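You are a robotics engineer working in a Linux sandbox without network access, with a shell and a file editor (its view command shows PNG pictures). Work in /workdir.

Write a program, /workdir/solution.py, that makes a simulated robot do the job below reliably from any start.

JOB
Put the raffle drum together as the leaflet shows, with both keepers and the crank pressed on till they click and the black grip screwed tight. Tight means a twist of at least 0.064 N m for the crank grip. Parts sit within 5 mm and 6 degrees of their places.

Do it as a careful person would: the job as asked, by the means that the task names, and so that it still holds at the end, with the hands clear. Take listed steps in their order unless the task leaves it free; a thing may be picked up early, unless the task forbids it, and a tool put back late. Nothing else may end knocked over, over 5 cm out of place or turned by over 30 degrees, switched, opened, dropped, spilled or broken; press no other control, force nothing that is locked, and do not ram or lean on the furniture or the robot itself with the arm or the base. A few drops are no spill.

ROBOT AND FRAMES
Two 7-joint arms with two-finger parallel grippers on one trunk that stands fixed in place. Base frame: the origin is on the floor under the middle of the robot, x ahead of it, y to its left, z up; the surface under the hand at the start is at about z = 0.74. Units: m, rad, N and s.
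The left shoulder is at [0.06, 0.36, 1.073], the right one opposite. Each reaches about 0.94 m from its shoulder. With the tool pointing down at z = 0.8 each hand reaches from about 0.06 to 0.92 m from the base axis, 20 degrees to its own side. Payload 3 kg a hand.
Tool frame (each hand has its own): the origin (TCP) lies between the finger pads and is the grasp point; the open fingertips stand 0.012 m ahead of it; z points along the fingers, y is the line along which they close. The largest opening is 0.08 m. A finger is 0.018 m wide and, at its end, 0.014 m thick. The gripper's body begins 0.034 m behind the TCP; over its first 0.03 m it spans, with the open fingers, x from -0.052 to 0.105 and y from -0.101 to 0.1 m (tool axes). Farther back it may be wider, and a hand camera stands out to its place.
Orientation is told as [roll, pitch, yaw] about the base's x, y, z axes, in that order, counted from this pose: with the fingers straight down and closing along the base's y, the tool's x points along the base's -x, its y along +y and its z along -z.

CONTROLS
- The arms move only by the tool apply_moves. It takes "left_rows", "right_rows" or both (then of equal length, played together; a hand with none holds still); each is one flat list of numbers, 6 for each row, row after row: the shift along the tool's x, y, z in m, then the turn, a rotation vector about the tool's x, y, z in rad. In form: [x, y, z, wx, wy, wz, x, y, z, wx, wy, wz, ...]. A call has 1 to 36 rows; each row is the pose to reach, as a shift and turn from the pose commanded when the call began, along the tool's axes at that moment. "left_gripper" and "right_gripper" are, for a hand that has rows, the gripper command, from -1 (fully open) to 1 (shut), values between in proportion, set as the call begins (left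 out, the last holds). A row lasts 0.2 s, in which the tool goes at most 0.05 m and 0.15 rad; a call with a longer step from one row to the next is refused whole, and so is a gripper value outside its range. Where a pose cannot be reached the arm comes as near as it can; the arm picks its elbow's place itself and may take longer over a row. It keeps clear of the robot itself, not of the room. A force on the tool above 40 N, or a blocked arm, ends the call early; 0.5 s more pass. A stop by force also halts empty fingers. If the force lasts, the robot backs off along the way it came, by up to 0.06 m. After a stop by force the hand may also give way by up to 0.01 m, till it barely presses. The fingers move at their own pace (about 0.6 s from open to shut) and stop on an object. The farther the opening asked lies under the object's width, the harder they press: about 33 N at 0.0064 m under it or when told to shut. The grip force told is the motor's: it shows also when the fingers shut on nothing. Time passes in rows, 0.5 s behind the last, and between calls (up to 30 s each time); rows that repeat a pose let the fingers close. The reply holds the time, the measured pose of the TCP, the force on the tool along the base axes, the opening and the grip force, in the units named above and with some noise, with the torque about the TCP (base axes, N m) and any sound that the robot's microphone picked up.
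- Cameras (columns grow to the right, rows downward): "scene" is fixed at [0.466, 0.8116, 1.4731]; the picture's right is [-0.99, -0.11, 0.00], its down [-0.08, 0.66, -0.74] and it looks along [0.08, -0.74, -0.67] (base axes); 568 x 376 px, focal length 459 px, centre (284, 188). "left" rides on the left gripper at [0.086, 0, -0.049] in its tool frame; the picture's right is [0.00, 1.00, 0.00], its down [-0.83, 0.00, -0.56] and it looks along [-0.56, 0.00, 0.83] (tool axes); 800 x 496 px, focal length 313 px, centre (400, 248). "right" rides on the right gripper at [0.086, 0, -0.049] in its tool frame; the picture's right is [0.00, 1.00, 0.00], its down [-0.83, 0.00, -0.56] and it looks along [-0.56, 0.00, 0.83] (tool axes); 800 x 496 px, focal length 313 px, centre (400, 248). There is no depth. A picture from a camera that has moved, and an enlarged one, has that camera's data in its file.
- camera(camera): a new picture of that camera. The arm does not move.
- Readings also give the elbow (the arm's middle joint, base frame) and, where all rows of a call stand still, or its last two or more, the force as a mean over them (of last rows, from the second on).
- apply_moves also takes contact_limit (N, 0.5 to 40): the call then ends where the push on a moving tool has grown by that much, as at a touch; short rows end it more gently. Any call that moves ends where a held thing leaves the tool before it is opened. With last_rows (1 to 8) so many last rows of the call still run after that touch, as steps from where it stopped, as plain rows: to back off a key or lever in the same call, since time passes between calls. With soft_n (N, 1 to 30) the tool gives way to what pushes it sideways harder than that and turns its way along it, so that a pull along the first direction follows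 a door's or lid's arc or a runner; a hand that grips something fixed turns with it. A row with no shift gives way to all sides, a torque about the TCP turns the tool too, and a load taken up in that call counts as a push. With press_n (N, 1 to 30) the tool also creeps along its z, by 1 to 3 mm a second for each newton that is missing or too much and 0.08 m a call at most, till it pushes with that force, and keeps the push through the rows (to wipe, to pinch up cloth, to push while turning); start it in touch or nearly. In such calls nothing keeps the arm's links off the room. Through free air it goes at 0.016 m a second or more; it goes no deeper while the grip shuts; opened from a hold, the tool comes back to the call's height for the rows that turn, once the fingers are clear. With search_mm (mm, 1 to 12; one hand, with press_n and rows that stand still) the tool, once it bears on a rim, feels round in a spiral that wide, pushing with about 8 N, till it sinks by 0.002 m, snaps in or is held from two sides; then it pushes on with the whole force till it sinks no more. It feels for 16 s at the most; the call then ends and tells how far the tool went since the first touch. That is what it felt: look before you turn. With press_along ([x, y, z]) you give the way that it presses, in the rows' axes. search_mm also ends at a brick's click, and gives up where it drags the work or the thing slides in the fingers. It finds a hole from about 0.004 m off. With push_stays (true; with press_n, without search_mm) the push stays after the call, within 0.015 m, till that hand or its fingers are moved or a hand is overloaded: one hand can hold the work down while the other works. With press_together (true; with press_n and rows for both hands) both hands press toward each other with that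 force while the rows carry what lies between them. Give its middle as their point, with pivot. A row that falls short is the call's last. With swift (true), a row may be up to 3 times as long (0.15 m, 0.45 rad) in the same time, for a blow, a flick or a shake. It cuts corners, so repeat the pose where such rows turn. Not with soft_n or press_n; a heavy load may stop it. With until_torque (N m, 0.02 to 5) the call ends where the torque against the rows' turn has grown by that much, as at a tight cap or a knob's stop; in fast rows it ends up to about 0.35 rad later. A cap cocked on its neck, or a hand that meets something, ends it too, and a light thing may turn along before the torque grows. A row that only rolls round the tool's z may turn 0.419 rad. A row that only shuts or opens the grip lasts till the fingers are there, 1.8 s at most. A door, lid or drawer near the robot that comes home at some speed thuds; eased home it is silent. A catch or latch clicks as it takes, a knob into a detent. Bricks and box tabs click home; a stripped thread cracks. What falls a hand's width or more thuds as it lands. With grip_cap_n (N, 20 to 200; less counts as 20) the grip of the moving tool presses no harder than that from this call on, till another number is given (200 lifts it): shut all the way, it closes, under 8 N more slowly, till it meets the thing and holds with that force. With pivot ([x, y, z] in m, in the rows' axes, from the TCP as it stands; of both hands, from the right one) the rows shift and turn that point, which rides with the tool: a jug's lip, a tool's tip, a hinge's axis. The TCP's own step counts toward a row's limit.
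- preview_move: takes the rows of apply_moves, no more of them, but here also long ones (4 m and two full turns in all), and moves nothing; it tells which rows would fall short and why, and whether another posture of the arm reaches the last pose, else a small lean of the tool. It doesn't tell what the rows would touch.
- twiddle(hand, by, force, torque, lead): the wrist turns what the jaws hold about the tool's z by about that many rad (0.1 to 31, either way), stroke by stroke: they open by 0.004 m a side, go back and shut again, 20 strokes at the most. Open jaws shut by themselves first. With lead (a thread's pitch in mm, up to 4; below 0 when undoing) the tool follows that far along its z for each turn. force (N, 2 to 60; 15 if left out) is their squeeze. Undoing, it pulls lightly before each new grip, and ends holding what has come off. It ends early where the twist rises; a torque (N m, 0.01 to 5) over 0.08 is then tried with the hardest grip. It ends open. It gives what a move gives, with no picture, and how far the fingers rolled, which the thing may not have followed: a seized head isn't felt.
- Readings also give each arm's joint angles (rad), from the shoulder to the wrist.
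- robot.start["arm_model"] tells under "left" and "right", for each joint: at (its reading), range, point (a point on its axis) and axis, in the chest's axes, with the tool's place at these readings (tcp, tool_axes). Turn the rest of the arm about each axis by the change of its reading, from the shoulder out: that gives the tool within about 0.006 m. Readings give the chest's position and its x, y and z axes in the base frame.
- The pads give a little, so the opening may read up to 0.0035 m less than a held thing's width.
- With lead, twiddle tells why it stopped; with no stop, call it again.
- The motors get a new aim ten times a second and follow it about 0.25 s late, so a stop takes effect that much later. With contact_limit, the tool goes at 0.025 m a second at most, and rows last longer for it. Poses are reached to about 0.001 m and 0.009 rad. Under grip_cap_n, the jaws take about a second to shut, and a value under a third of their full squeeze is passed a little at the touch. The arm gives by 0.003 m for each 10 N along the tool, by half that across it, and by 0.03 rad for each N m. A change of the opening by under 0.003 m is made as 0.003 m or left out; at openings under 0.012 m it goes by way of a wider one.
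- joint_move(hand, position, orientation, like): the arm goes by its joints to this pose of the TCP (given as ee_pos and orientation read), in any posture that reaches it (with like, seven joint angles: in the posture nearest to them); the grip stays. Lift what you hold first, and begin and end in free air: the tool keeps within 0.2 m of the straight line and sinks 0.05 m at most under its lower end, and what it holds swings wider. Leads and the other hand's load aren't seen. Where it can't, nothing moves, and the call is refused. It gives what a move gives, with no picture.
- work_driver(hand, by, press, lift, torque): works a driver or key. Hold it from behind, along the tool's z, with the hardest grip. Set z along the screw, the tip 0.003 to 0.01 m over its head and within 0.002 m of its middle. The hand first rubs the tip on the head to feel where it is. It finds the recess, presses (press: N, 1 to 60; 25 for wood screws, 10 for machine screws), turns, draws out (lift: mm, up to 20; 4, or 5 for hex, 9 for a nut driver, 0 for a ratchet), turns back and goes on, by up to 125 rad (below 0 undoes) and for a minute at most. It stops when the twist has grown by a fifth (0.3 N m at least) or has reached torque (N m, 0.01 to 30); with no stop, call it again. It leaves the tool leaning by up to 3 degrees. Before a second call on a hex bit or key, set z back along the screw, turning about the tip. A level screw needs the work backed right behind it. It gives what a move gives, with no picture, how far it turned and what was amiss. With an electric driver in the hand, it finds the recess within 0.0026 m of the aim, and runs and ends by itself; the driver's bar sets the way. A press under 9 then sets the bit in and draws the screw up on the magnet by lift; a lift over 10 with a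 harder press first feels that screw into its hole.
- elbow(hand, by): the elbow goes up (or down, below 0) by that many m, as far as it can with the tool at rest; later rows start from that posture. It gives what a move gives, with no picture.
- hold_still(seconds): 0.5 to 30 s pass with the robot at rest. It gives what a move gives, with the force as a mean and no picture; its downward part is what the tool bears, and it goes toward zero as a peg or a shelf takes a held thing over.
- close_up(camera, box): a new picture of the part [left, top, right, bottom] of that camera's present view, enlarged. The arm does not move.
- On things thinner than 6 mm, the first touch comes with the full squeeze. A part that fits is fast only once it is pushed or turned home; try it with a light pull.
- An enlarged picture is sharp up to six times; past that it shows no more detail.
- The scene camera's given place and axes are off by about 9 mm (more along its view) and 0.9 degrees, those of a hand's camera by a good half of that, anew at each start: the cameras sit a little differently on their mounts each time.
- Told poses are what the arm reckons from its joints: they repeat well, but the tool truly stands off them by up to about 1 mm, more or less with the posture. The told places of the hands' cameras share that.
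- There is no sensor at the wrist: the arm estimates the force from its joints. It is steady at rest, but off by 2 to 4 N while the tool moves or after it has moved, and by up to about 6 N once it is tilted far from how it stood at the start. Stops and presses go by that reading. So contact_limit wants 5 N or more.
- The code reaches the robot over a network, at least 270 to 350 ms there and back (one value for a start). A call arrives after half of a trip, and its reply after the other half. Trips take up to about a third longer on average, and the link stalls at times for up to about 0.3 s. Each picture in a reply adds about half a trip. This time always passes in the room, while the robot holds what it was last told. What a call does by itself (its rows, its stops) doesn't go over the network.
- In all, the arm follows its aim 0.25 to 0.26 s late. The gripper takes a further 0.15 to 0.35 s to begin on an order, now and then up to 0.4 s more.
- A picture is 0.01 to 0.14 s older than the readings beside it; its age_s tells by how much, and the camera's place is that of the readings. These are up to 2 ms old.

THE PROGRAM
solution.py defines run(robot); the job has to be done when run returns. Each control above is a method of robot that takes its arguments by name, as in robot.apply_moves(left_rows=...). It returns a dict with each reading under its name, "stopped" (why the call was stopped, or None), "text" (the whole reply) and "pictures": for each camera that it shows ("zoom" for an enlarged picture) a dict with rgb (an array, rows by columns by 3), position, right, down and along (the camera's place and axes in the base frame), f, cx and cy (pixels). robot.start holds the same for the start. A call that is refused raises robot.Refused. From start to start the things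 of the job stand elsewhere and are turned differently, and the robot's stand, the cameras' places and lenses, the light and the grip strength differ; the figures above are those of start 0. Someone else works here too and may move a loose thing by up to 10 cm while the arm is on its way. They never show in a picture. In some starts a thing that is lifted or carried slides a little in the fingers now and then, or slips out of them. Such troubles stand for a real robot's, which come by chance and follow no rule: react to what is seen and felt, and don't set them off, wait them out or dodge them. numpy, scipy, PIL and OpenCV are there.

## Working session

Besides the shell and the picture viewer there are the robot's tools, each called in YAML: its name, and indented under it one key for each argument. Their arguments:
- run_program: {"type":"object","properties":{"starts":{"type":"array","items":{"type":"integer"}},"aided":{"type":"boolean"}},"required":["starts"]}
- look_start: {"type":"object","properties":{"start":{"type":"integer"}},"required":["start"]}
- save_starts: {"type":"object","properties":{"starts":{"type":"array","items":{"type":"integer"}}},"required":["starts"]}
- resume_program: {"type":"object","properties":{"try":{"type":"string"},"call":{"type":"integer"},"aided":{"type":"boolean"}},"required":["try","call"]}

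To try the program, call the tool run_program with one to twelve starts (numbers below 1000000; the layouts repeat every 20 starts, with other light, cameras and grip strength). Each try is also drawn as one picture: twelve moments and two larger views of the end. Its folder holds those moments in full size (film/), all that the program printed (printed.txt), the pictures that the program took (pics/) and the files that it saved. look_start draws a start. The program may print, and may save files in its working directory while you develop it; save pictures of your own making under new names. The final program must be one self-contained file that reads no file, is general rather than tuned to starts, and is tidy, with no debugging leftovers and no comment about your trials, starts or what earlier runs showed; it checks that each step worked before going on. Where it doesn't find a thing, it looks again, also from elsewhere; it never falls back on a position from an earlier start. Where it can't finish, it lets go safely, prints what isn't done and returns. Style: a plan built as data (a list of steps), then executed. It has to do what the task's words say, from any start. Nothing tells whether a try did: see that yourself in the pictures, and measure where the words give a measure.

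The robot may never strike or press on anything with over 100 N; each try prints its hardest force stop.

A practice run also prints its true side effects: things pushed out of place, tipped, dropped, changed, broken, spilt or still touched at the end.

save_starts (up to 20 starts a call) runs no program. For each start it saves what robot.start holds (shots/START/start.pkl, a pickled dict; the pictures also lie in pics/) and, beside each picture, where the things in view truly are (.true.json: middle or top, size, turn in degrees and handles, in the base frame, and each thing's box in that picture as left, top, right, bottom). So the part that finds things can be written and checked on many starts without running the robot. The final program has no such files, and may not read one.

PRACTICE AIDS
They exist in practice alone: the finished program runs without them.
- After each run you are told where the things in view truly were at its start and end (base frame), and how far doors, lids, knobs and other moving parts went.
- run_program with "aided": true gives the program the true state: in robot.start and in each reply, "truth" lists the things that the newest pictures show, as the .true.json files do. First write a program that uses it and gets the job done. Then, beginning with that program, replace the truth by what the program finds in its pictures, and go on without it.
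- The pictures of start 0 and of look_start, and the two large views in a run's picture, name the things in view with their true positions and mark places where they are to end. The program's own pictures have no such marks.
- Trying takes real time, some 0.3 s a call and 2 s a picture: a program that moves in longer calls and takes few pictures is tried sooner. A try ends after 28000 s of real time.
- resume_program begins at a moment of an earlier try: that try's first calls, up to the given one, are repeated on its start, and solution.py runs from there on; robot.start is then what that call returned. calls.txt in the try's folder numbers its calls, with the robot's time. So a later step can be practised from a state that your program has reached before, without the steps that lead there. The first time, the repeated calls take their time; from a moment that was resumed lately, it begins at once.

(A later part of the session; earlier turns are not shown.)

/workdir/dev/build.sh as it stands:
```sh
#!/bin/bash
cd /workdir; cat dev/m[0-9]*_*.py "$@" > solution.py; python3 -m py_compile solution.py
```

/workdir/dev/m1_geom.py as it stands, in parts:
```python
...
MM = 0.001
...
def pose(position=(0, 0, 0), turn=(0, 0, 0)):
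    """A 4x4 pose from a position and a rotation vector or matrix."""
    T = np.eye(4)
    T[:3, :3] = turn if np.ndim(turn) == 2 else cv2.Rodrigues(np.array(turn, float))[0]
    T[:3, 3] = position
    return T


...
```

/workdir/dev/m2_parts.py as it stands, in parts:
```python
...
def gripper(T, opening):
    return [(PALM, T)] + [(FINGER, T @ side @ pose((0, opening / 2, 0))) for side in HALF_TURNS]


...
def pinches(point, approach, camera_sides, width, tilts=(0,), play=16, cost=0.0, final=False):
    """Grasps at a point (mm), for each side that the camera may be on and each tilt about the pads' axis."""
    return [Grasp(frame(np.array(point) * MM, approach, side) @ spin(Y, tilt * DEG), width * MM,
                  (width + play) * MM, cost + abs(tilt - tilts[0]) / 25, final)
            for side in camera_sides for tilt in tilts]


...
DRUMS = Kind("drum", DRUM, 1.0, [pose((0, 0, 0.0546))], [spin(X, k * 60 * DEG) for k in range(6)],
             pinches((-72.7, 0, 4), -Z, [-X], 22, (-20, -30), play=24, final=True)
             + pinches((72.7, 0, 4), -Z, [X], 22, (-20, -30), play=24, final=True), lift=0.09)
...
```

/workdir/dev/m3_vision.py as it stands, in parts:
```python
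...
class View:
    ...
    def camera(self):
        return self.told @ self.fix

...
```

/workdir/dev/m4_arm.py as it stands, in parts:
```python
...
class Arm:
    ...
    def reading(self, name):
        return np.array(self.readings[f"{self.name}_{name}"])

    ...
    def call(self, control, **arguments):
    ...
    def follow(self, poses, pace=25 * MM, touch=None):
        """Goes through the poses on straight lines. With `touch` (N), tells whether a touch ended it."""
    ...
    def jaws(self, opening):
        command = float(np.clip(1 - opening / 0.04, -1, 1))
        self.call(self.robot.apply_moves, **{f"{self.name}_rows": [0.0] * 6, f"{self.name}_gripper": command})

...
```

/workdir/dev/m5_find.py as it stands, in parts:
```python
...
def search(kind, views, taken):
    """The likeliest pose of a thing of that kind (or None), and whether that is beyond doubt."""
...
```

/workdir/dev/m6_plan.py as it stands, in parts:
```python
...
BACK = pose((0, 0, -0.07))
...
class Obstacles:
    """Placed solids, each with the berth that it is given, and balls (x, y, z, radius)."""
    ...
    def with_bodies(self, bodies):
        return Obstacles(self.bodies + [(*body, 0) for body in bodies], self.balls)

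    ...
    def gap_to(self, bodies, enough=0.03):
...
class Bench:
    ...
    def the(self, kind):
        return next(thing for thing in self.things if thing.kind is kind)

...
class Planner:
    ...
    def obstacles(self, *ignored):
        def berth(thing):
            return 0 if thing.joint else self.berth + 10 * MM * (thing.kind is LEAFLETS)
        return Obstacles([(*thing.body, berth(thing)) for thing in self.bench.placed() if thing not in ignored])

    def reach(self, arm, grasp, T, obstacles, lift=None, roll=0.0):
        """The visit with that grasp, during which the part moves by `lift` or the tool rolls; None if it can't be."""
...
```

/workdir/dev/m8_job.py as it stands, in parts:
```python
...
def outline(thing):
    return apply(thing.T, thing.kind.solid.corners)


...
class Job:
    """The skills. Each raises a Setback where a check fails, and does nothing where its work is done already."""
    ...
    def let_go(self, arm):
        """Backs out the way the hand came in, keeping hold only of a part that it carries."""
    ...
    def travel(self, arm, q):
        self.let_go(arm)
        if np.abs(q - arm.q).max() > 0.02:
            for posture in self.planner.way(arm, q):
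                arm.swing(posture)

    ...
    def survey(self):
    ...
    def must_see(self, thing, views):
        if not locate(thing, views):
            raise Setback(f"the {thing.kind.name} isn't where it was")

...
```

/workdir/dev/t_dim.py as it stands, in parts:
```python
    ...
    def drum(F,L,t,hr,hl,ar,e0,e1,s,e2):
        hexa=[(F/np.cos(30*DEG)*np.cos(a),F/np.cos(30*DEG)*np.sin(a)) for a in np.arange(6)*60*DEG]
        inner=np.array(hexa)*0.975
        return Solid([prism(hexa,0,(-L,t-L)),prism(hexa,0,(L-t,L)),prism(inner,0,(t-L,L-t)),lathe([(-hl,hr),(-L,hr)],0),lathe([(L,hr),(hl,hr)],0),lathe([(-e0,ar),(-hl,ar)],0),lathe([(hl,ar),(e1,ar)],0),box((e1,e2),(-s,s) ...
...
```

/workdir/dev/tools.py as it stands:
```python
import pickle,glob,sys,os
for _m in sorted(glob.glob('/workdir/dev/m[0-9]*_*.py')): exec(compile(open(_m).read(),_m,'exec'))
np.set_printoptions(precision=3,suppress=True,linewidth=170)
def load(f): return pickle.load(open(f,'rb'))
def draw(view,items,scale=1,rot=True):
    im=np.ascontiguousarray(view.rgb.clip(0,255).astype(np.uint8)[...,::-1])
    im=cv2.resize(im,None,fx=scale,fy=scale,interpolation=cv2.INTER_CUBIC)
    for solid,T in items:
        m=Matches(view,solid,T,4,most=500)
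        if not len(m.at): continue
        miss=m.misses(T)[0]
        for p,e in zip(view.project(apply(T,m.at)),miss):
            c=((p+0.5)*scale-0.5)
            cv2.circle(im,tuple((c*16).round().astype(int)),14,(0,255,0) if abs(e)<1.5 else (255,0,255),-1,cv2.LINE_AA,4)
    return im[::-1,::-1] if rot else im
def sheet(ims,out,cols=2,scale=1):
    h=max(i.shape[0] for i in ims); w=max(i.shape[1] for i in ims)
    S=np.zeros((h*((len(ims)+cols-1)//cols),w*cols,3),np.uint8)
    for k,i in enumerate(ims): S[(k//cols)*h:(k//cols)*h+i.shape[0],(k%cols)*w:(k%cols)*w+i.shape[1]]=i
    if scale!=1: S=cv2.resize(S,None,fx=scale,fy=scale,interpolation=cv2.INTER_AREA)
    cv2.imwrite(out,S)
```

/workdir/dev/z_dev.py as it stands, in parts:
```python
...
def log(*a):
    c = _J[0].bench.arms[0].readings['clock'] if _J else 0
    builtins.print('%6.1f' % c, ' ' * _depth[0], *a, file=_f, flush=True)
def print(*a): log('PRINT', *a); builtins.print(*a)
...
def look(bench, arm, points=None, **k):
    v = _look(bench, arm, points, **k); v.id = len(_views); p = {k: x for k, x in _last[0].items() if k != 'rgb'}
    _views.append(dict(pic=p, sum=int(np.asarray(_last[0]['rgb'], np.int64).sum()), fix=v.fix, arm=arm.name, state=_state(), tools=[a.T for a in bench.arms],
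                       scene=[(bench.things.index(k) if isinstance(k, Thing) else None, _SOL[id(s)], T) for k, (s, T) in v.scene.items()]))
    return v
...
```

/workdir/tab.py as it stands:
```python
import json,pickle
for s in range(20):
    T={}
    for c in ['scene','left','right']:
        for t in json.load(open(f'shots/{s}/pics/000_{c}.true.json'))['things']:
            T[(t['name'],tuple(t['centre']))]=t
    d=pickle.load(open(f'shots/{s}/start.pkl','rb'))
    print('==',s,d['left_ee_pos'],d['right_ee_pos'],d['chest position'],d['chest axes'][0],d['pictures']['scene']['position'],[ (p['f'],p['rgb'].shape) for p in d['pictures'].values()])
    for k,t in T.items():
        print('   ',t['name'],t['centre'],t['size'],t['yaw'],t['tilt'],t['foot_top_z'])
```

View /workdir/pics/a.png

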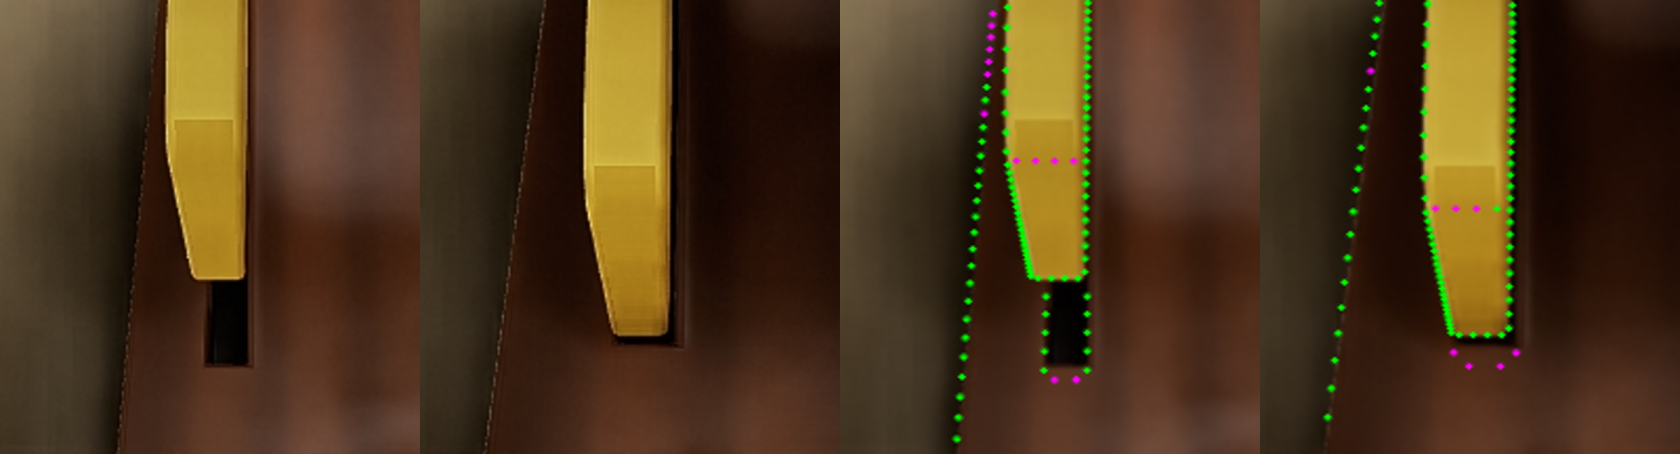

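```bash
cd /workdir && cat > dev/sm.py <<'E'
# one-line-per-action summary of dev logs
import sys,re,glob
for d in sys.argv[1:]:
  for f in sorted(glob.glob(f'/workdir/runs/{d}/log.txt')):
    out=[]; 
    for l in open(f):
        m=re.match(r'\s*([\d.]+)\s+(.*)',l)
        if not m: out.append('\n'+l.rstrip()); continue
        t,s=m.groups(); w=s.split()
        if w[0]=='SEAT': out.append(f' | {float(t):.0f} {w[1]}({w[2][0]})')
        elif w[0] in('HAND_OVER','PUT','MAKE_ROOM','TIGHTEN','INSPECT'): out.append(' '+w[0].lower()+(':'+w[1] if len(w)>1 else ''))
        elif w[0]=='height': out.append(' '+w[1])
        elif w[0]=='PRINT': out.append(f'\n   !! {t} '+s.split(': ',1)[-1][:110]+'\n')
        elif w[0]=='END': out.append(f' {t} '+s)
        elif 'SLID' in s: out.append(' SLID')
        elif w[0]=='refused': out.append(' REFUSED')
        elif 'heard' in s: out.append(' <'+re.search(r"heard: ([^']*)",s).group(1)+'>')
    print('==',f.split('/')[-2],''.join(out))
E
python3 dev/sm.py '024_*'
```

```text
== 024_start0  hand_over:post SLID hand_over:post | 109 post(l) 68.6 26.4 0.0 hand_over:post | 189 post(l) 68.2 27.3 0.4 | 225 sign(l) 58.9 17.6 -0.0 | 262 drum(l) SLID | 268 drum(l) 124.7 43.4 0.6 | 312 keeper(l) SLID 58.7 18.5 10.5 0.5 <snap> | 363 keeper(l) 61.7 19.3 10.2 1.4 <snap> | 419 crank(r) SLID 68.0 24.9 0.9 <snap> hand_over:grip | 567 grip(r)
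   !! 587.6 the crank isn't where it was.
 | 615 grip(r) 58.6 18.6 1.6 tighten inspect
   !! 827.8 found no way to look at the drum.
 tighten inspect
   !! 863.9 found no way to look at the drum.
 tighten inspect
   !! 897.6 found no way to look at the drum.

   !! 897.6 check the drum with the hands clear.
 897.6 END real 1062 cpu 55 views 81
== 024_start1  hand_over:post | 99 post(r) 69.6 27.0 0.1 hand_over:post | 173 post(l) 69.0 26.7 -0.5 | 216 sign(r) 58.3 17.3 8.1 -0.1 | 270 drum(l) 125.9 42.9 31.5 -0.3 | 322 keeper(l) 61.7 19.3 1.5 <snap> | 382 keeper(r) 61.1 19.4 1.6 <snap> put:crank SLID | 481 crank(r) SLID 68.7 24.8 1.4 <snap>
   !! 555.1 the grip isn't where it was.
 put:grip SLID hand_over:grip SLID
   !! 715.6 the right arm has no clear way.
 hand_over:grip
   !! 739.2 the right arm has no clear way.
 put:grip
   !! 765.0 start the grip on the crank's stud; screw the grip tight; let the crank hang down; check the drum with the han
 765.0 END real 833 cpu 79 views 67
== 024_start2  hand_over:post | 109 post(l) 69.3 26.7 -0.5 hand_over:post | 191 post(l) 68.2 26.7 -0.5 | 226 sign(l) 58.9 17.3 8.9 9.3 9.2 8.2 8.4 8.9 9.1 8.9 9.2 9.1 8.9 9.0 9.3
   !! 295.2 the sign doesn't go in.
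 | 314 sign(l) 58.9 17.1 8.9 9.1 9.1 9.0 8.7 9.4 9.3 8.6 9.1 9.2 8.3 9.2 9.2
   !! 383.1 the sign doesn't go in.
 | 403 sign(l) 59.1 17.3 8.6 8.9 9.1 9.3 8.5 9.0 9.2 8.6 9.0 9.2 8.7 8.9 9.1
   !! 474.2 the sign doesn't go in.
 hand_over:sign hand_over:sign put:sign SLID put:sign
   !! 575.1 set the sign in its slot; lay the drum in the forks; press both keepers on till they click; press the crank on
 575.1 END real 654 cpu 38 views 40
== 024_start3  hand_over:post | 110 post(l) 69.4 27.2 0.7 hand_over:post | 193 post(l) 69.3 26.7 0.5 | 234 sign(r) 59.5 16.7 0.1
   !! 270.0 the drum lies the other way round.

   !! 313.4 the drum lies the other way round.
 | 365 drum(l) 123.7 SLID 43.7 0.1 | 424 keeper(r) SLID 60.2 19.2 1.0 <snap> | 474 keeper(l) 60.9 19.0 10.9 1.0 <snap> | 530 crank(r) 67.3 SLID 25.9 16.7 14.1 12.7 10.9 11.5 11.1 11.1 10.9 10.8 10.5 10.4 10.8 10.7
   !! 631.8 the crank doesn't go in.
 | 661 crank(r) 68.0 24.7 15.7 13.8 12.5 12.4 11.7 11.4 11.5 11.2 11.2 10.7 10.2 10.3 10.2
   !! 757.7 the crank doesn't go in.
 | 788 crank(r) 66.9 24.5 17.2 15.3 13.0 11.4 11.6 10.7 10.5 10.3 10.2 10.2 10.2 10.3 9.9
   !! 884.0 the crank doesn't go in.
 put:crank
   !! 917.3 press the crank on till it clicks; start the grip on the crank's stud; screw the grip tight; let the crank han
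 917.3 END real 1061 cpu 54 views 69
== 024_start4  hand_over:post | 104 post(l) 70.2 27.7 0.3 hand_over:post | 182 post(l) 68.6 27.0 -0.2 | 224 sign(r) 59.5 17.4 8.3 8.7 8.9 9.0 -0.0
   !! 272.2 the drum lies the other way round.
 | 322 drum(r) SLID hand_over:drum SLID
   !! 337.1 can't make out the drum in the fingers.
 hand_over:drum SLID hand_over:drum SLID hand_over:drum SLID hand_over:drum SLID
   !! 383.6 the drum isn't where it was.
 put:drum SLID put:drum SLID put:drum SLID put:drum SLID put:drum SLID
   !! 411.6 something lies where the drum was to be put.

   !! 411.6 lay the drum in the forks; press both keepers on till they click; press the crank on till it clicks; start the
 411.6 END real 458 cpu 46 views 46
== 024_start6  hand_over:post | 103 post(l) 68.9 26.7 -0.2 hand_over:post | 184 post(l) 69.6 26.6 1.2 | 228 sign(r) 59.1 16.7 8.1 8.5 8.6 8.7 -0.1
   !! 276.7 the drum lies the other way round.

   !! 314.9 the drum lies the other way round.
 | 363 drum(l) 125.4 42.7 -0.7 | 403 keeper(l) SLID 58.1 18.9 10.5 10.6 10.5 10.4 0.6 <snap> | 471 keeper(l) SLID 57.7 18.5 9.9 9.6 9.6 10.2 0.1 <snap>
   !! 521.5 the keeper doesn't sit in its place.
 make_room:crank make_room:crank | 629 crank(r) SLID 68.9 25.2 1.2 <snap> put:grip SLID hand_over:grip SLID | 831 grip(r) SLID 59.6 18.3 2.7 tighten inspect
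   !! 1038.7 found no way to look at the drum.
 tighten inspect
   !! 1077.5 found no way to look at the drum.
 tighten inspect
   !! 1114.9 found no way to look at the drum.

   !! 1114.9 check the drum with the hands clear.
 1114.9 END real 1261 cpu 68 views 97
```

```bash
cd /workdir && cut -c1-170 runs/024_start4/log.txt | grep -v -E '\. [lr] (line)|sight (leaf|base|crank|grip|keeper|sign)' | awk '/MOUNT drum/{f=1} f' | head -56
```

```text
 260.3  MOUNT drum
 260.3   BRING drum drum
 260.3    PICK drum left g[0] c0.3 at[0.723, 0.302, 0.795]
 266.0     TAKE drum left g[0] c0.3 at[0.723, 0.302, 0.795]
 267.8      . l jaws [0.6 -0.1 -0.0 | -0.1 -0.0 -0.0] F [-2.1, 1.2, 2.2] w45.9   
 272.2      sight drum [25] 0.76/0.94 [1.0 -1.2 0.2 | 0.0 0.0 -0.4] 
 272.2  PRINT Setback while trying to lay the drum in the forks: the drum lies the other way round.
 272.2  SURVEY
 301.0   sight drum [26, 27, 28, 29] 0.81/1.00 [1.2 -1.2 0.0 | -0.0 0.0 0.5] 
 301.0  MOUNT post
 301.0  MOUNT sign
 301.0  MOUNT drum
 301.0   BRING drum drum
 301.0    PICK drum right g[3] c1.5 at[0.723, 0.302, 0.795]
 301.0     TAKE drum right g[3] c1.5 at[0.723, 0.302, 0.795]
 304.2      . r jaws [0.2 0.4 0.1 | 0.0 -0.0 0.1] F [0.1, -0.4, 0.7] w45.9   
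 310.4      sight drum [30] 0.85/0.96 [1.4 0.2 -0.1 | 0.0 0.0 -0.4] 
 315.9      . r touch [0.5 -0.4 0.2 | 0.0 -0.1 0.1] F [0.9, -0.9, 0.3] w45.9   
 315.9      sight drum [30, 31] 0.83/0.96 [-0.2 0.1 -0.0 | 0.0 -0.0 -0.0] 
 317.5      . r touch [-0.1 0.0 -0.4 | 0.0 -0.2 0.0] F [0.8, -1.0, 0.6] w45.9   
 319.6      . r jaws [-0.1 0.0 -0.4 | 0.0 -0.2 0.0] F [1.0, -1.2, 0.6] w21.7   
 322.0    SEAT drum right g[3] c2.2 at[0.726, 0.04, 0.866]
 330.6     load drum 32 0.36 0.51 [0.7 -0.3 -0.4 | 0.2 24.1 0.1] vs grasp [-0.0 0.0 0.0 | 0.0 0.0 0.0] SLID
 330.6    BRING drum drum () 4
 330.6     HAND_OVER drum left g[0] c0.9 at[0.618, 0.0, 0.94]
 337.1      load drum 33 0.36 0.48 [-0.0 0.0 0.0 | 0.0 0.0 0.0] vs grasp [-0.0 0.0 0.0 | 0.0 0.0 0.0] SLID
 337.1  PRINT Setback while trying to lay the drum in the forks: can't make out the drum in the fingers.
 337.1  SURVEY
 354.9  MOUNT post
 354.9  MOUNT sign
 354.9  MOUNT drum
 354.9   BRING drum drum
 354.9    HAND_OVER drum left g[0] c0.9 at[0.618, 0.0, 0.94]
 361.8     load drum 36 0.40 0.55 [-0.2 0.0 5.0 | -0.3 12.5 0.9] vs grasp [-0.0 0.0 0.0 | 0.0 0.0 0.0] SLID
 361.8    BRING drum drum () 4
 361.8     HAND_OVER drum left g[0] c0.9 at[0.618, 0.0, 0.94]
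 365.3      load drum 37 0.51 0.59 [-1.1 0.1 6.7 | -0.3 -19.9 -1.5] vs grasp [-0.0 0.0 0.0 | 0.0 0.0 0.0] SLID
 365.3     BRING drum drum () 3
 365.3      HAND_OVER drum left g[0] c0.9 at[0.618, 0.0, 0.94]
 370.5       load drum 38 0.49 0.56 [-5.9 0.2 -0.4 | 0.0 -19.7 0.4] vs grasp [-0.0 0.0 0.0 | 0.0 0.0 0.0] SLID
 370.5      BRING drum drum () 2
 370.5       HAND_OVER drum left g[0] c0.9 at[0.618, 0.0, 0.94]
 375.4        load drum 39 0.37 0.54 [-3.9 -0.1 -0.5 | -0.0 -0.7 0.1] vs grasp [-3.9 -0.1 -0.5 | -0.0 -0.7 0.1] SLID
 378.0        TAKE drum left g[0] c0.9 at[0.618, 0.0, 0.94]
 379.1         . l jaws [-0.0 0.5 0.2 | -0.1 0.2 0.0] F [-2.7, 1.0, 2.0] w45.9   
 383.6         sight drum [40] 0.37/0.95 [-0.2 -0.4 0.1 | 0.2 0.1 0.3] 
 383.6  PRINT Setback while trying to lay the drum in the forks: the drum isn't where it was.
 389.4  BRING drum
 389.4   PUT drum right g[] c1.0 at[0.664, 0.316, 0.795]
 395.8    load drum 41 0.55 0.60 [0.9 -0.0 -0.3 | -0.0 7.5 -0.7] vs grasp [0.0 -0.0 -0.0 | 0.0 0.0 0.0] SLID
 395.8   BRING drum None () 4
 395.8    PUT drum right g[] c1.0 at[0.664, 0.316, 0.795]
 398.8     load drum 42 0.44 0.52 [2.5 -0.1 2.2 | -0.0 -6.0 -0.4] vs grasp [0.0 0.0 -0.0 | 0.0 0.0 0.0] SLID
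 398.8    BRING drum None () 3
 398.8     PUT drum right g[] c1.0 at[0.664, 0.316, 0.795]
 401.8      load drum 43 0.45 0.56 [-6.1 0.0 0.0 | -0.0 0.5 0.4] vs grasp [0.0 -0.0 -0.0 | 0.0 0.0 0.0] SLID
```

```bash
cd /workdir && export OMP_NUM_THREADS=1 OPENBLAS_NUM_THREADS=1; python3 dev/rec.py 024_start4 25 30 31 32 33 40
```

```text
(no output)
```

View /workdir/pics/a.png

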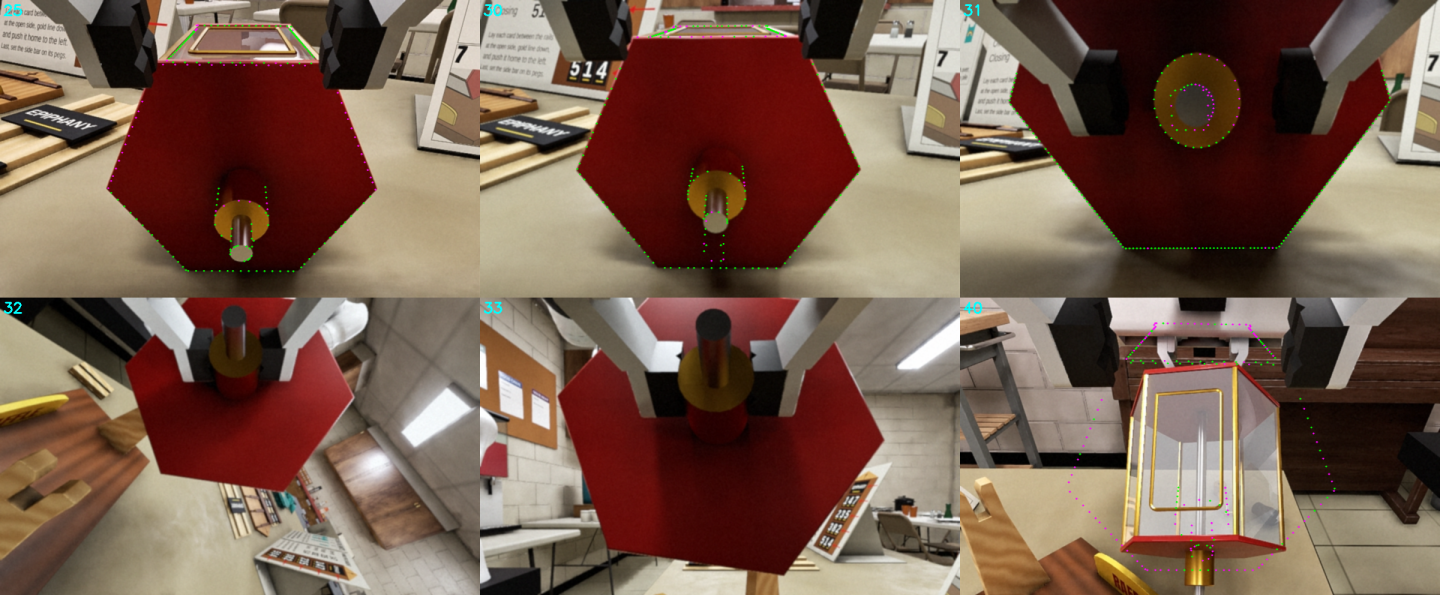

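```bash
cd /workdir && export OMP_NUM_THREADS=1 OPENBLAS_NUM_THREADS=1; ls runs/024_start4 runs/024_start4/film; python3 - <<'E'
import pickle,glob
for f in sorted(glob.glob('runs/02[34]*/rec.pkl')):
    r=pickle.load(open(f,'rb'))[-1]
    print(f,[r[k] for k in ('left_finger_force','right_finger_force','right_torque','right_ft_force')])
E
grep -h -o -E "finger_force[^,]{0,12}" -r runs/*/log.txt runs/*/printed.txt | sort | uniq -c | sort -rn | head; awk '$2>310 && $2<340' runs/024_start4/calls.txt | cut -c1-200 | head; sed -n 1,3p runs/024_start4/calls.txt | cut -c1-200; python3 tab.py | cut -c1-200 | head -24
```

```text
runs/024_start4:
calls.txt
film
film.png
log.txt
pics
printed.txt
rec.pkl
solution.py

runs/024_start4/film:
00_0s.png
01_23s.png
02_52s.png
03_74s.png
04_97s.png
05_126s.png
06_152s.png
07_190s.png
08_235s.png
09_295s.png
10_348s.png
11_412s.png
runs/023_start0/rec.pkl [0.0, 0.1, [0.28, 0.0, 0.05], [-0.5, -3.2, 0.5]]
runs/024_start0/rec.pkl [0.0, 0.1, [0.09, -0.25, 0.08], [-2.2, -0.9, -1.7]]
runs/024_start1/rec.pkl [0.0, 0.0, [0.32, 0.07, -0.11], [0.9, -1.9, 2.2]]
runs/024_start2/rec.pkl [0.0, 0.0, [0.01, -0.25, 0.06], [0.5, 0.9, 2.1]]
runs/024_start3/rec.pkl [0.0, 0.0, [-0.12, 0.11, 0.06], [2.2, -0.7, -0.7]]
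runs/024_start4/rec.pkl [0.0, 35.1, [0.01, 0.16, 0.06], [1.6, -0.6, -2.1]]
runs/024_start6/rec.pkl [0.0, 0.2, [0.07, 0.12, 0.07], [1.0, -0.3, 0.5]]
      4 finger_force'
      3 finger_force: 0.0
      1 finger_force: 33.3
      1 finger_force: 31.2
      1 finger_force: 30.7
      1 finger_force: 0.2
      1 finger_force: 0.1
174 310.4 s joint_move
175 310.8 s close_up
176 312.0 s apply_moves
177 315.9 s apply_moves
178 316.2 s close_up
179 317.5 s apply_moves
180 319.6 s apply_moves
181 322.0 s apply_moves
182 323.7 s joint_move
183 327.1 s joint_move
1 2.3 s joint_move
2 4.5 s joint_move
3 6.5 s joint_move
== 0 [0.4412, 0.3617, 1.0647] [0.5491, -0.1262, 1.0003] [0.0002, -0.0, 1.073] [1.0, -0.0002, 0.0] [0.466  0.8116 1.4731] [(459.0, (376, 568, 3)), (313.4, (496, 800, 3)), (313.4, (496, 800, 3))]
    raffle base [0.691, 0.147, 0.753] [0.25, 0.15, 0.026] -84.0 0 [0.74, 0.766]
    forked post [0.702, -0.063, 0.746] [0.012, 0.054, 0.143] -2.0 90 [0.74, 0.752]
    forked post [0.704, -0.141, 0.746] [0.012, 0.054, 0.143] 4.0 90 [0.74, 0.752]
    ticket drum [0.76, 0.396, 0.795] [0.11, 0.127, 0.223] -171.0 90 [0.74, 0.85]
    raffle sign [0.552, 0.244, 0.768] [0.12, 0.006, 0.046] -79.0 0 [0.745, 0.791]
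    brass keeper [0.488, 0.117, 0.748] [0.018, 0.036, 0.016] -15.0 0 [0.74, 0.756]
    brass keeper [0.49, 0.349, 0.748] [0.018, 0.036, 0.016] 8.0 0 [0.74, 0.756]
    drum crank [0.539, 0.004, 0.75] [0.074, 0.02, 0.02] 87.0 0 [0.74, 0.76]
    crank grip [0.487, 0.04, 0.752] [0.025, 0.025, 0.04] 25.0 84 [0.738, 0.767]
    sign rest [0.552, 0.244, 0.747] [0.06, 0.036, 0.014] -79.0 0 [0.74, 0.754]
    number card [0.506, 0.601, 0.754] [0.038, 0.052, 0.003] -92.0 0 [0.753, 0.756]
    number card [0.588, 0.601, 0.754] [0.038, 0.052, 0.003] -89.0 0 [0.753, 0.756]
    number card [0.506, 0.669, 0.754] [0.038, 0.052, 0.003] -90.0 0 [0.753, 0.756]
== 1 [0.51, 0.1413, 1.0651] [0.5059, -0.3523, 1.0094] [-0.0001, 0.0001, 1.073] [1.0, 0.0, 0.0] [ 0.289  -0.1723  1.8042] [(461.6, (376, 568, 3)), (313.4, (496, 800, 3)), (313.4, (496, 800, 3))]
    raffle base [0.518, 0.022, 0.753] [0.25, 0.15, 0.026] -90.0 0 [0.74, 0.766]
    forked post [0.576, -0.153, 0.746] [0.012, 0.054, 0.143] 2.0 90 [0.74, 0.752]
    forked post [0.675, -0.262, 0.746] [0.012, 0.054, 0.143] 6.0 90 [0.74, 0.752]
    ticket drum [0.546, 0.296, 0.795] [0.11, 0.127, 0.223] 177.0 90 [0.74, 0.85]
    raffle sign [0.364, -0.052, 0.768] [0.12, 0.006, 0.046] -78.0 0 [0.745, 0.791]
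    brass keeper [0.388, 0.351, 0.748] [0.018, 0.036, 0.016] -74.0 0 [0.74, 0.756]
    brass keeper [0.405, 0.166, 0.748] [0.018, 0.036, 0.016] 127.0 0 [0.74, 0.756]
    drum crank [0.371, 0.095, 0.75] [0.074, 0.02, 0.02] 144.0 0 [0.74, 0.76]
    crank grip [0.534, -0.241, 0.752] [0.025, 0.025, 0.04] -127.0 84 [0.737, 0.767]Traceback (most recent call last):
  File "/workdir/tab.py", line 10, in <module>
    print('   ',t['name'],t['centre'],t['size'],t['yaw'],t['tilt'],t['foot_top_z'])
    ~~~~~^^^^^^^^^^^^^^^^^^^^^^^^^^^^^^^^^^^^^^^^^^^^^^^^^^^^^^^^^^^^^^^^^^^^^^^^^^
BrokenPipeError: [Errno 32] Broken pipe
```

```bash
cd /workdir && export OMP_NUM_THREADS=1 OPENBLAS_NUM_THREADS=1; cat dev/t_plan.py dev/pl.sh dev/t_sv.py; python3 tab.py | grep -E "==|raffle base|ticket drum" | awk '/==/{printf "\n%s ",$2} /base|drum/{printf "%s %s %s yaw %s | ",$2,$3,$4,$9}'
```

```text
# planning-only walk through the job on surveyed layouts
exec(open('/workdir/dev/tools.py').read())
import time
cv2.setNumThreads(1)
K=[LEAFLETS,BASES,DRUMS,POSTS,POSTS,SIGNS,RESTS,CRANKS,GRIPS,KEEPERS,KEEPERS]
class FA(Arm):
    @property
    def T(s): return s.kin.tool(s.q)
    def put(s,q,w=None):
        s.readings[s.name+'_joint angles']=q
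        if w is not None: s.readings[s.name+'_width']=w
def mk(s):
    st=load(f'/workdir/shots/{s%20}/start.pkl'); arms=[FA(None,n,st) for n in ('left','right')]
    b=Bench(arms,K); Ts,top=load(f'/workdir/dev/data/w{20+s%20}.pk')
    for t,T in zip(b.things,Ts): t.place=T
    b.top=TableTop.__new__(TableTop); b.top.__dict__=top; b.top.bare=~grown(~grown(b.top.bare,4),4)
    for a in arms: a.put(a.parked)
    if s>=20:
        rng=np.random.default_rng(s)
        for t in b.things:
            if t.kind in (LEAFLETS,SIGNS,RESTS): continue
            for _ in range(60):
                c=pose(apply(t.T,t.kind.solid.centre)); a=rng.uniform(-np.pi,np.pi)*(1 if t.kind not in (POSTS,DRUMS) or s>=1000 else 0.1)
                T=pose((*rng.uniform(-0.06,0.06,2),0))@c@spin(Z,a)@inv(c)@t.T
                if b.top.space([o.body for o in b.things if o is not t])[b.top.footprint([(t.kind.solid,T)])].min()>0.018: t.place=T; break
    return b
def desc(m,kind): return '%s:%s%d(%.1f)'%(m.action[:4],m.arm.name[0].upper(),kind.grasps.index(m.grasp),m.cost)
def walk(s,ways=True):
    b=mk(s); P=Planner(b); out=[]; base=b.the(BASES); t00=time.time()
    def go(a,q,w):
        if ways:
            try:
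                a.put(a.q,w); n=len(P.way(a,q))
                if n>3: out.append('way%d'%n)
            except Setback: out.append('NOWAY')
        a.put(q,w)
    def do(t,r,joint):
        for m in r:
            a=m.arm; o=b.other(a); out.append(desc(m,t.kind))
            if m.action!='hand_over': go(o,o.parked,None)
            if m.action=='pick': go(a,m.back,m.grasp.opening); a.put(m.lifted,m.grasp.width)
            elif m.action=='hand_over':
                go(o,m.detail.at,None); go(a,m.back,m.grasp.opening); a.put(m.at,m.grasp.width); o.put(m.detail.back,m.detail.grasp.opening); o.load=o.grasp=None
            else: go(a,m.lifted,None); a.put(m.back,m.grasp.opening); a.load=a.grasp=None; t.parent=None; t.place=m.T
            if m.action in('pick','hand_over'): t.parent=a; t.place=inv(m.grasp.G); a.load=t; a.grasp=m.grasp
            if m.action=='seat': _,t.parent,t.seat=m.detail; t.place=t.seat; t.joint=joint
    blockers=P.in_the_way
    def aside(ts,zone):
        for t in ts:
            r=P.route(t,None,zone); out.append('ASIDE '+t.kind.name)
            if not r: out.append('FAIL'); continue
            do(t,r,None)
    ghost=[(j.part.solid,base.T@S) for j in (MORTISE,SLOT,FORKS) for S in j.seats]
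    aside([t for t in blockers(ghost) if t.kind is not POSTS],ghost)
    for joint in (MORTISE,MORTISE,SLOT,FORKS,FORK_TOP,FORK_TOP,SQUARE,STUD):
        t0=time.time(); out.append('|'+joint.part.name)
        for _ in range(4):
            if P.ready(joint): break
            movable=[t for t in b.lying() if t.kind is not SIGNS]
            while (path:=P.base_path(joint,movable)):
                zone=[(BASE,T) for T in path[1:]]+[(j.part.solid,path[-1]@S) for j in (MORTISE,SLOT,FORKS) for S in j.seats]
                stuck=[t for t in blockers(zone) if t in movable and not P.route(t,None,zone)]
                if not stuck: break
                movable=[t for t in movable if t not in stuck]
            if not path: out.append('FAIL NOPATH'); break
            out.append('SHIFT %s>%s n%d'%(*['(%.2f,%.2f,%.0f)'%(*T[:2,3],heading(T[:3,0])/DEG) for T in (path[0],path[-1])],len(path)-1))
            aside([t for t in blockers(zone) if t in movable],zone)
            m=P.drag(path)
            if not m: out.append('FAIL NODRAG'); break
            out.append('drag%s%d'%(m.arm.name[0],len(m.detail[1]))); base.T=m.detail[1][-1]
            for a in b.arms: a.put(a.parked)
        if joint is STUD:
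            c=b.the(CRANKS); m=cheapest(P.turning(a,c.T,np.pi,P.obstacles(c,*b.lying())) for a in b.arms)
            if not m: out.append('FAIL NOTURN'); break
            out.append('turn(%.1f)'%m.cost)
            zone=[x for T in rolling(c.T@m.grasp.G,-m.detail) for x in gripper(T,0.03)]; aside(blockers(zone),zone)
            d=b.the(DRUMS); d.place=d.place@spin(X,np.pi)
        x=P.part_for(joint); x=x and (x,P.route(x,joint)); dt=time.time()-t0
        if not x: out.append('FAIL'); break
        do(*x,joint)
        if dt>5: out.append('[%.0fs]'%dt)
    if os.environ.get('BRIEF'):
        out=[o for o in out if o[0].isupper() or o[0] in '|[' or o[:3]=='put' or float((o.split('(')+['0)'])[1][:-1])>2]
    print(s,' '.join(out),'%.0fs'%(time.time()-t00),flush=True)
    return b
if len(sys.argv)>1 and sys.argv[1].isdigit():
    for s in map(int,sys.argv[1:]): walk(s,not os.environ.get('NOWAYS'))
def plot(b,res=0.002):
    im=np.zeros((*b.top.bare.shape,3),np.uint8); im[b.top.bare]=(90,110,90); im[b.top.clutter]=(60,60,140)
    im=cv2.resize(im,None,fx=2,fy=2,interpolation=cv2.INTER_NEAREST)
    for t in b.placed():
        for p in t.kind.solid.pieces:
            c=((apply(t.T,p.corners)[:,:2]-AREA[0])/0.002)[:,::-1].astype(np.int32)
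            cv2.polylines(im,[cv2.convexHull(c)],True,(0,255,255) if t.joint else (255,255,255))
    return im[:420,120:640][::-1,::-1]
#!/bin/bash
export OMP_NUM_THREADS=1 OPENBLAS_NUM_THREADS=1 BRIEF=1; cd /workdir
echo "$@" | xargs -n 1 -P 2 timeout 200 python3 dev/t_plan.py 2>&1 | sort -n | sed 's/|post/|P/g;s/|sign/|S/;s/|drum/|D/;s/|keeper/|K/g;s/|crank/|C/;s/|grip/|G/'
exec(open('/workdir/dev/tools.py').read())
def rdir(s): return glob.glob(f'/workdir/runs/02[12]_start{s}')[0]
def sv(s,names=('left0','left1','right0','right1')):
    out=[]
    for n in names:
        p=load(f'{rdir(s)}/{n}.pkl'); fix=load(f'{rdir(s)}/{n[:-1]}1.pkl')['fix']
        v=View(p,fix); v.scene=dict(enumerate(gripper(v.tool,0.08)[1:]))
        out.append(v)
    return out
def truth(s):
    T={}
    for t in load(f'{rdir(s)}/truth.pkl'):
        k=(t['name'],tuple(np.round(t['centre'],2)))
        T[k]=t
    return list(T.values())
def ortho(v,z=0.74,res=0.0025):
    xs=np.arange(1.1,0.2,-res); ys=np.arange(0.6,-0.55,-res)
    P=np.stack(np.broadcast_arrays(xs[:,None],ys[None,:],z),-1)
    px=v.project(P); return v.sample(px)*v.inside(px)[...,None]
if __name__=='__main__':
    ims=[]
    for s in range(20,40):
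        V=sv(s); a=ortho(V[1]); b=ortho(V[3]); a[:,270:]=b[:,270:]
        im=np.ascontiguousarray(a.clip(0,255).astype(np.uint8)[...,::-1]); cv2.putText(im,str(s-20),(5,20),0,0.7,(255,255,0),2); ims.append(im)
    sheet(ims,'pics/a.png',4,0.9)
    for t in truth(23): print(t)
    os.system("cat runs/02[12]_*/log.txt | grep cal | cut -c1-150 | awk '{print $3,$4}' | sort | head -8")

0 base [0.691, 0.147, yaw -84.0 | drum [0.76, 0.396, yaw -171.0 | 
1 base [0.518, 0.022, yaw -90.0 | drum [0.546, 0.296, yaw 177.0 | 
2 base [0.66, 0.047, yaw 82.0 | drum [0.679, 0.278, yaw 177.0 | 
3 base [0.544, 0.048, yaw -108.0 | drum [0.502, 0.292, yaw 174.0 | 
4 base [0.719, 0.033, yaw -41.0 | drum [0.731, 0.306, yaw -150.0 | 
5 base [0.58, -0.018, yaw 3.0 | drum [0.631, 0.237, yaw -157.0 | 
6 base [0.708, 0.035, yaw -4.0 | drum [0.645, 0.242, yaw -180.0 | 
7 base [0.578, 0.103, yaw 95.0 | drum [0.529, 0.368, yaw -163.0 | 
8 base [0.724, 0.052, yaw -34.0 | drum [0.721, 0.282, yaw -176.0 | 
9 base [0.511, 0.103, yaw -70.0 | drum [0.536, 0.34, yaw 179.0 | 
10 base [0.625, -0.046, yaw -82.0 | drum [0.638, 0.201, yaw -173.0 | 
11 base [0.613, 0.057, yaw -93.0 | drum [0.643, 0.301, yaw -173.0 | 
12 base [0.512, -0.037, yaw -87.0 | drum [0.582, 0.186, yaw 173.0 | 
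13 base [0.571, 0.062, yaw -92.0 | drum [0.603, 0.28, yaw -174.0 | 
14 base [0.631, 0.12, yaw 21.0 | drum [0.664, 0.347, yaw 167.0 | 
15 base [0.679, 0.019, yaw 165.0 | drum [0.619, 0.261, yaw 168.0 | 
16 base [0.557, -0.016, yaw -65.0 | drum [0.451, 0.221, yaw 179.0 | 
17 base [0.524, 0.119, yaw -85.0 | drum [0.575, 0.406, yaw 179.0 | 
18 base [0.506, 0.145, yaw -87.0 | drum [0.579, 0.385, yaw -169.0 | 
19 base [0.683, 0.063, yaw -91.0 | drum [0.708, 0.305, yaw -179.0 | 
```

View /workdir/runs/024_start4/film/10_348s.png

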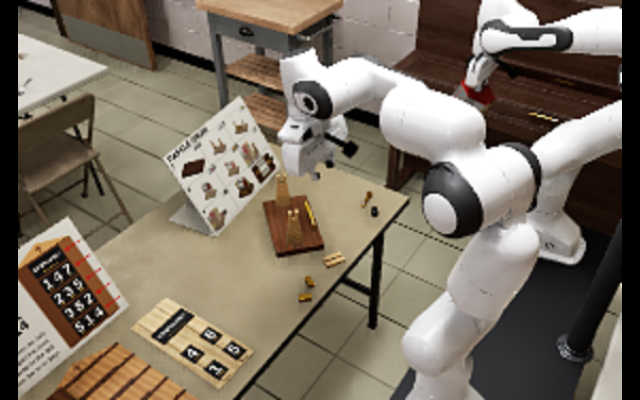

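```bash
cd /workdir
cat > dev/x15.py <<'E'

def run(robot):
    job = Job(robot); job.survey(); b = job.bench; arm = b.arms[0]; drum = b.the(DRUMS)
    def tr(tag):
        r = robot.camera(camera='scene'); t = [x for x in r['truth'] if x['name'] == 'ticket drum']
        if not t: r = robot.camera(camera='left'); t = [x for x in r['truth'] if x['name'] == 'ticket drum']
        log('TRUTH', tag, t and (t[0]['tilt'], t[0]['centre']), arm.reading('finger_force'), arm.reading('torque'), arm.reading('ft_force'))
    for x, z, tilt in [(72.7, 4, -20), (72.7, 4, -30), (72.7, 1, -20), (72.7, 1, -30), (73, 1, -40), (70.5, 2, -25)]:
        g = pinches((-x, 0, z), -Z, [-X], 22, (tilt,), play=24, final=True)[0]
        m = job.planner.reach(arm, g, drum.T, job.planner.obstacles(drum), 0.05 * Z)
        log('TRUTH grasp', x, z, tilt, bool(m), Obstacles().with_bodies([drum.body]).gap_to(gripper(drum.T @ g.G, 0.046)))
        if not m: continue
        job.let_go(arm); arm.jaws(g.opening); job.travel(arm, m.back)
        job.must_see(drum, [look(b, arm, outline(drum))])
        tool = drum.T @ g.G
        arm.follow([tool @ BACK]); arm.follow([tool], 5 * MM, 9)
        for cap in (200, 27, 23, 20):
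            arm.call(robot.apply_moves, left_rows=[0.0] * 6 * 8, left_gripper=1, grip_cap_n=cap)
            arm.follow([pose(0.025 * Z) @ tool], 5 * MM)
            arm.call(robot.hold_still, seconds=2); tr('cap %d' % cap)
            if cap == 200:
                arm.follow([pose(0.05 * Z) @ tool, pose(0.025 * Z) @ tool] * 3); tr('shaken')
            arm.follow([tool], 3 * MM); arm.jaws(g.opening)
        arm.call(robot.apply_moves, left_rows=[0.0] * 6, grip_cap_n=200)
        arm.follow([tool @ BACK])
E
dev/build.sh dev/z_dev.py dev/x15.py
```

```text
(no output)
```

run_program:
  starts: [1,4]
  aided: true

```text
start 1: the program crashed; ended at 369 s after 178 calls; force stops 0; side effects: none; picture: runs/025_start1/film.png
truly, at the start (base frame, m): raffle base middle [0.518, 0.022, 0.753], turned -90.0 degrees; forked post middle [0.576, -0.153, 0.746], turned 2.0 degrees; forked post middle [0.675, -0.262, 0.746], turned 6.0 degrees; ticket drum middle [0.546, 0.296, 0.795], turned 177.0 degrees; raffle sign middle [0.364, -0.052, 0.768], turned -78.0 degrees; brass keeper middle [0.388, 0.351, 0.748], turned -74.0 degrees; brass keeper middle [0.405, 0.166, 0.748], turned 127.0 degrees; drum crank middle [0.371, 0.095, 0.75], turned 144.0 degrees; crank grip middle [0.534, -0.241, 0.752], turned -127.0 degrees; sign rest middle [0.364, -0.052, 0.747], turned -78.0 degrees; leaflet middle [0.841, 0.03, 0.873], turned -94.0 degrees
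truly, at the end (base frame, m): raffle base middle [0.518, 0.022, 0.753], turned -90.0 degrees; forked post middle [0.576, -0.153, 0.746], turned 2.0 degrees; forked post middle [0.675, -0.262, 0.746], turned 6.0 degrees; ticket drum middle [0.556, 0.297, 0.795], turned 177.0 degrees; raffle sign middle [0.364, -0.052, 0.768], turned -78.0 degrees; brass keeper middle [0.388, 0.351, 0.748], turned -74.0 degrees; brass keeper middle [0.405, 0.166, 0.748], turned 127.0 degrees; drum crank middle [0.371, 0.095, 0.75], turned 144.0 degrees; crank grip middle [0.534, -0.241, 0.752], turned -127.0 degrees; number card middle [0.406, 0.501, 0.754], turned -92.0 degrees; number card middle [0.406, 0.569, 0.754], turned -90.0 degrees; number card middle [0.488, 0.501, 0.754], turned -89.0 degrees; number card middle [0.488, 0.569, 0.754], turned -88.0 degrees; card rest middle [0.529, 0.535, 0.746], turned -90.0 degrees; heading card middle [0.595, 0.535, 0.754], turned -89.0 degrees
Traceback (most recent call last):
  File "solution.py", line 2015, in run
    job.let_go(arm); arm.jaws(g.opening); job.travel(arm, m.back)
                                          ~~~~~~~~~~^^^^^^^^^^^^^
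  File "solution.py", line 1555, in travel
    arm.swing(posture)
    ~~~~~~~~~^^^^^^^^^
  File "solution.py", line 776, in swing
    self.swing(q, splits)
    ~~~~~~~~~~^^^^^^^^^^^
  File "solution.py", line 775, in swing
    self.swing((self.q + q) / 2, splits)
    ~~~~~~~~~~^^^^^^^^^^^^^^^^^^^^^^^^^^
  File "solution.py", line 775, in swing
    self.swing((self.q + q) / 2, splits)
    ~~~~~~~~~~^^^^^^^^^^^^^^^^^^^^^^^^^^
  File "solution.py", line 776, in swing
    self.swing(q, splits)
    ~~~~~~~~~~^^^^^^^^^^^
  File "solution.py", line 776, in swing
    self.swing(q, splits)
    ~~~~~~~~~~^^^^^^^^^^^
  File "solution.py", line 774, in swing
    raise Setback(f"the {self.name} arm refused a move: {refusal}") from None
<run_path>.Setback: the left arm refused a move: it found no way there; nothing moved

start 4: the program crashed; ended at 64 s after 35 calls; force stops 0; side effects: none; picture: runs/025_start4/film.png
truly, at the start (base frame, m): raffle base middle [0.719, 0.033, 0.753], turned -41.0 degrees; forked post middle [0.739, -0.152, 0.746], turned -3.0 degrees; forked post middle [0.753, -0.233, 0.746], turned 7.0 degrees; ticket drum middle [0.731, 0.306, 0.795], turned -150.0 degrees; raffle sign middle [0.524, 0.086, 0.768], turned -118.0 degrees; brass keeper middle [0.51, 0.254, 0.748], turned 131.0 degrees; brass keeper middle [0.533, 0.199, 0.748], turned 59.0 degrees; drum crank middle [0.587, -0.215, 0.75], turned 100.0 degrees; crank grip middle [0.53, -0.171, 0.752], turned -58.0 degrees; sign rest middle [0.524, 0.086, 0.747], turned -118.0 degrees; number card middle [0.556, 0.501, 0.754], turned -92.0 degrees; number card middle [0.638, 0.501, 0.754], turned -89.0 degrees
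truly, at the end (base frame, m): raffle base middle [0.719, 0.033, 0.753], turned -41.0 degrees; forked post middle [0.739, -0.152, 0.746], turned -3.0 degrees; forked post middle [0.753, -0.233, 0.746], turned 7.0 degrees; ticket drum middle [0.743, 0.323, 0.795], turned 132.0 degrees; raffle sign middle [0.524, 0.086, 0.768], turned -118.0 degrees; brass keeper middle [0.51, 0.254, 0.748], turned 131.0 degrees; brass keeper middle [0.533, 0.199, 0.748], turned 59.0 degrees; drum crank middle [0.587, -0.215, 0.75], turned 100.0 degrees; crank grip middle [0.53, -0.171, 0.752], turned -58.0 degrees; sign rest middle [0.524, 0.086, 0.747], turned -118.0 degrees; number card middle [0.638, 0.501, 0.754], turned -89.0 degrees; number card middle [0.556, 0.501, 0.754], turned -92.0 degrees; card rest middle [0.679, 0.535, 0.746], turned -90.0 degrees; heading card middle [0.745, 0.535, 0.754], turned -89.0 degrees; number card middle [0.638, 0.569, 0.754], turned -88.0 degrees; number card middle [0.556, 0.569, 0.754], turned -90.0 degrees
Traceback (most recent call last):
  File "solution.py", line 2024, in run
    arm.follow([pose(0.05 * Z) @ tool, pose(0.025 * Z) @ tool] * 3); tr('shaken')
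    ~~~~~~~~~~^^^^^^^^^^^^^^^^^^^^^^^^^^^^^^^^^^^^^^^^^^^^^^^^^^^^^
  File "solution.py", line 744, in follow
    raise Setback(f"the {self.name} arm was stopped: {stopped}")
<run_path>.Setback: the left arm was stopped: stopped in row 10 (left hand): the held thing left the tool; the commanded pose is now the measured one
```

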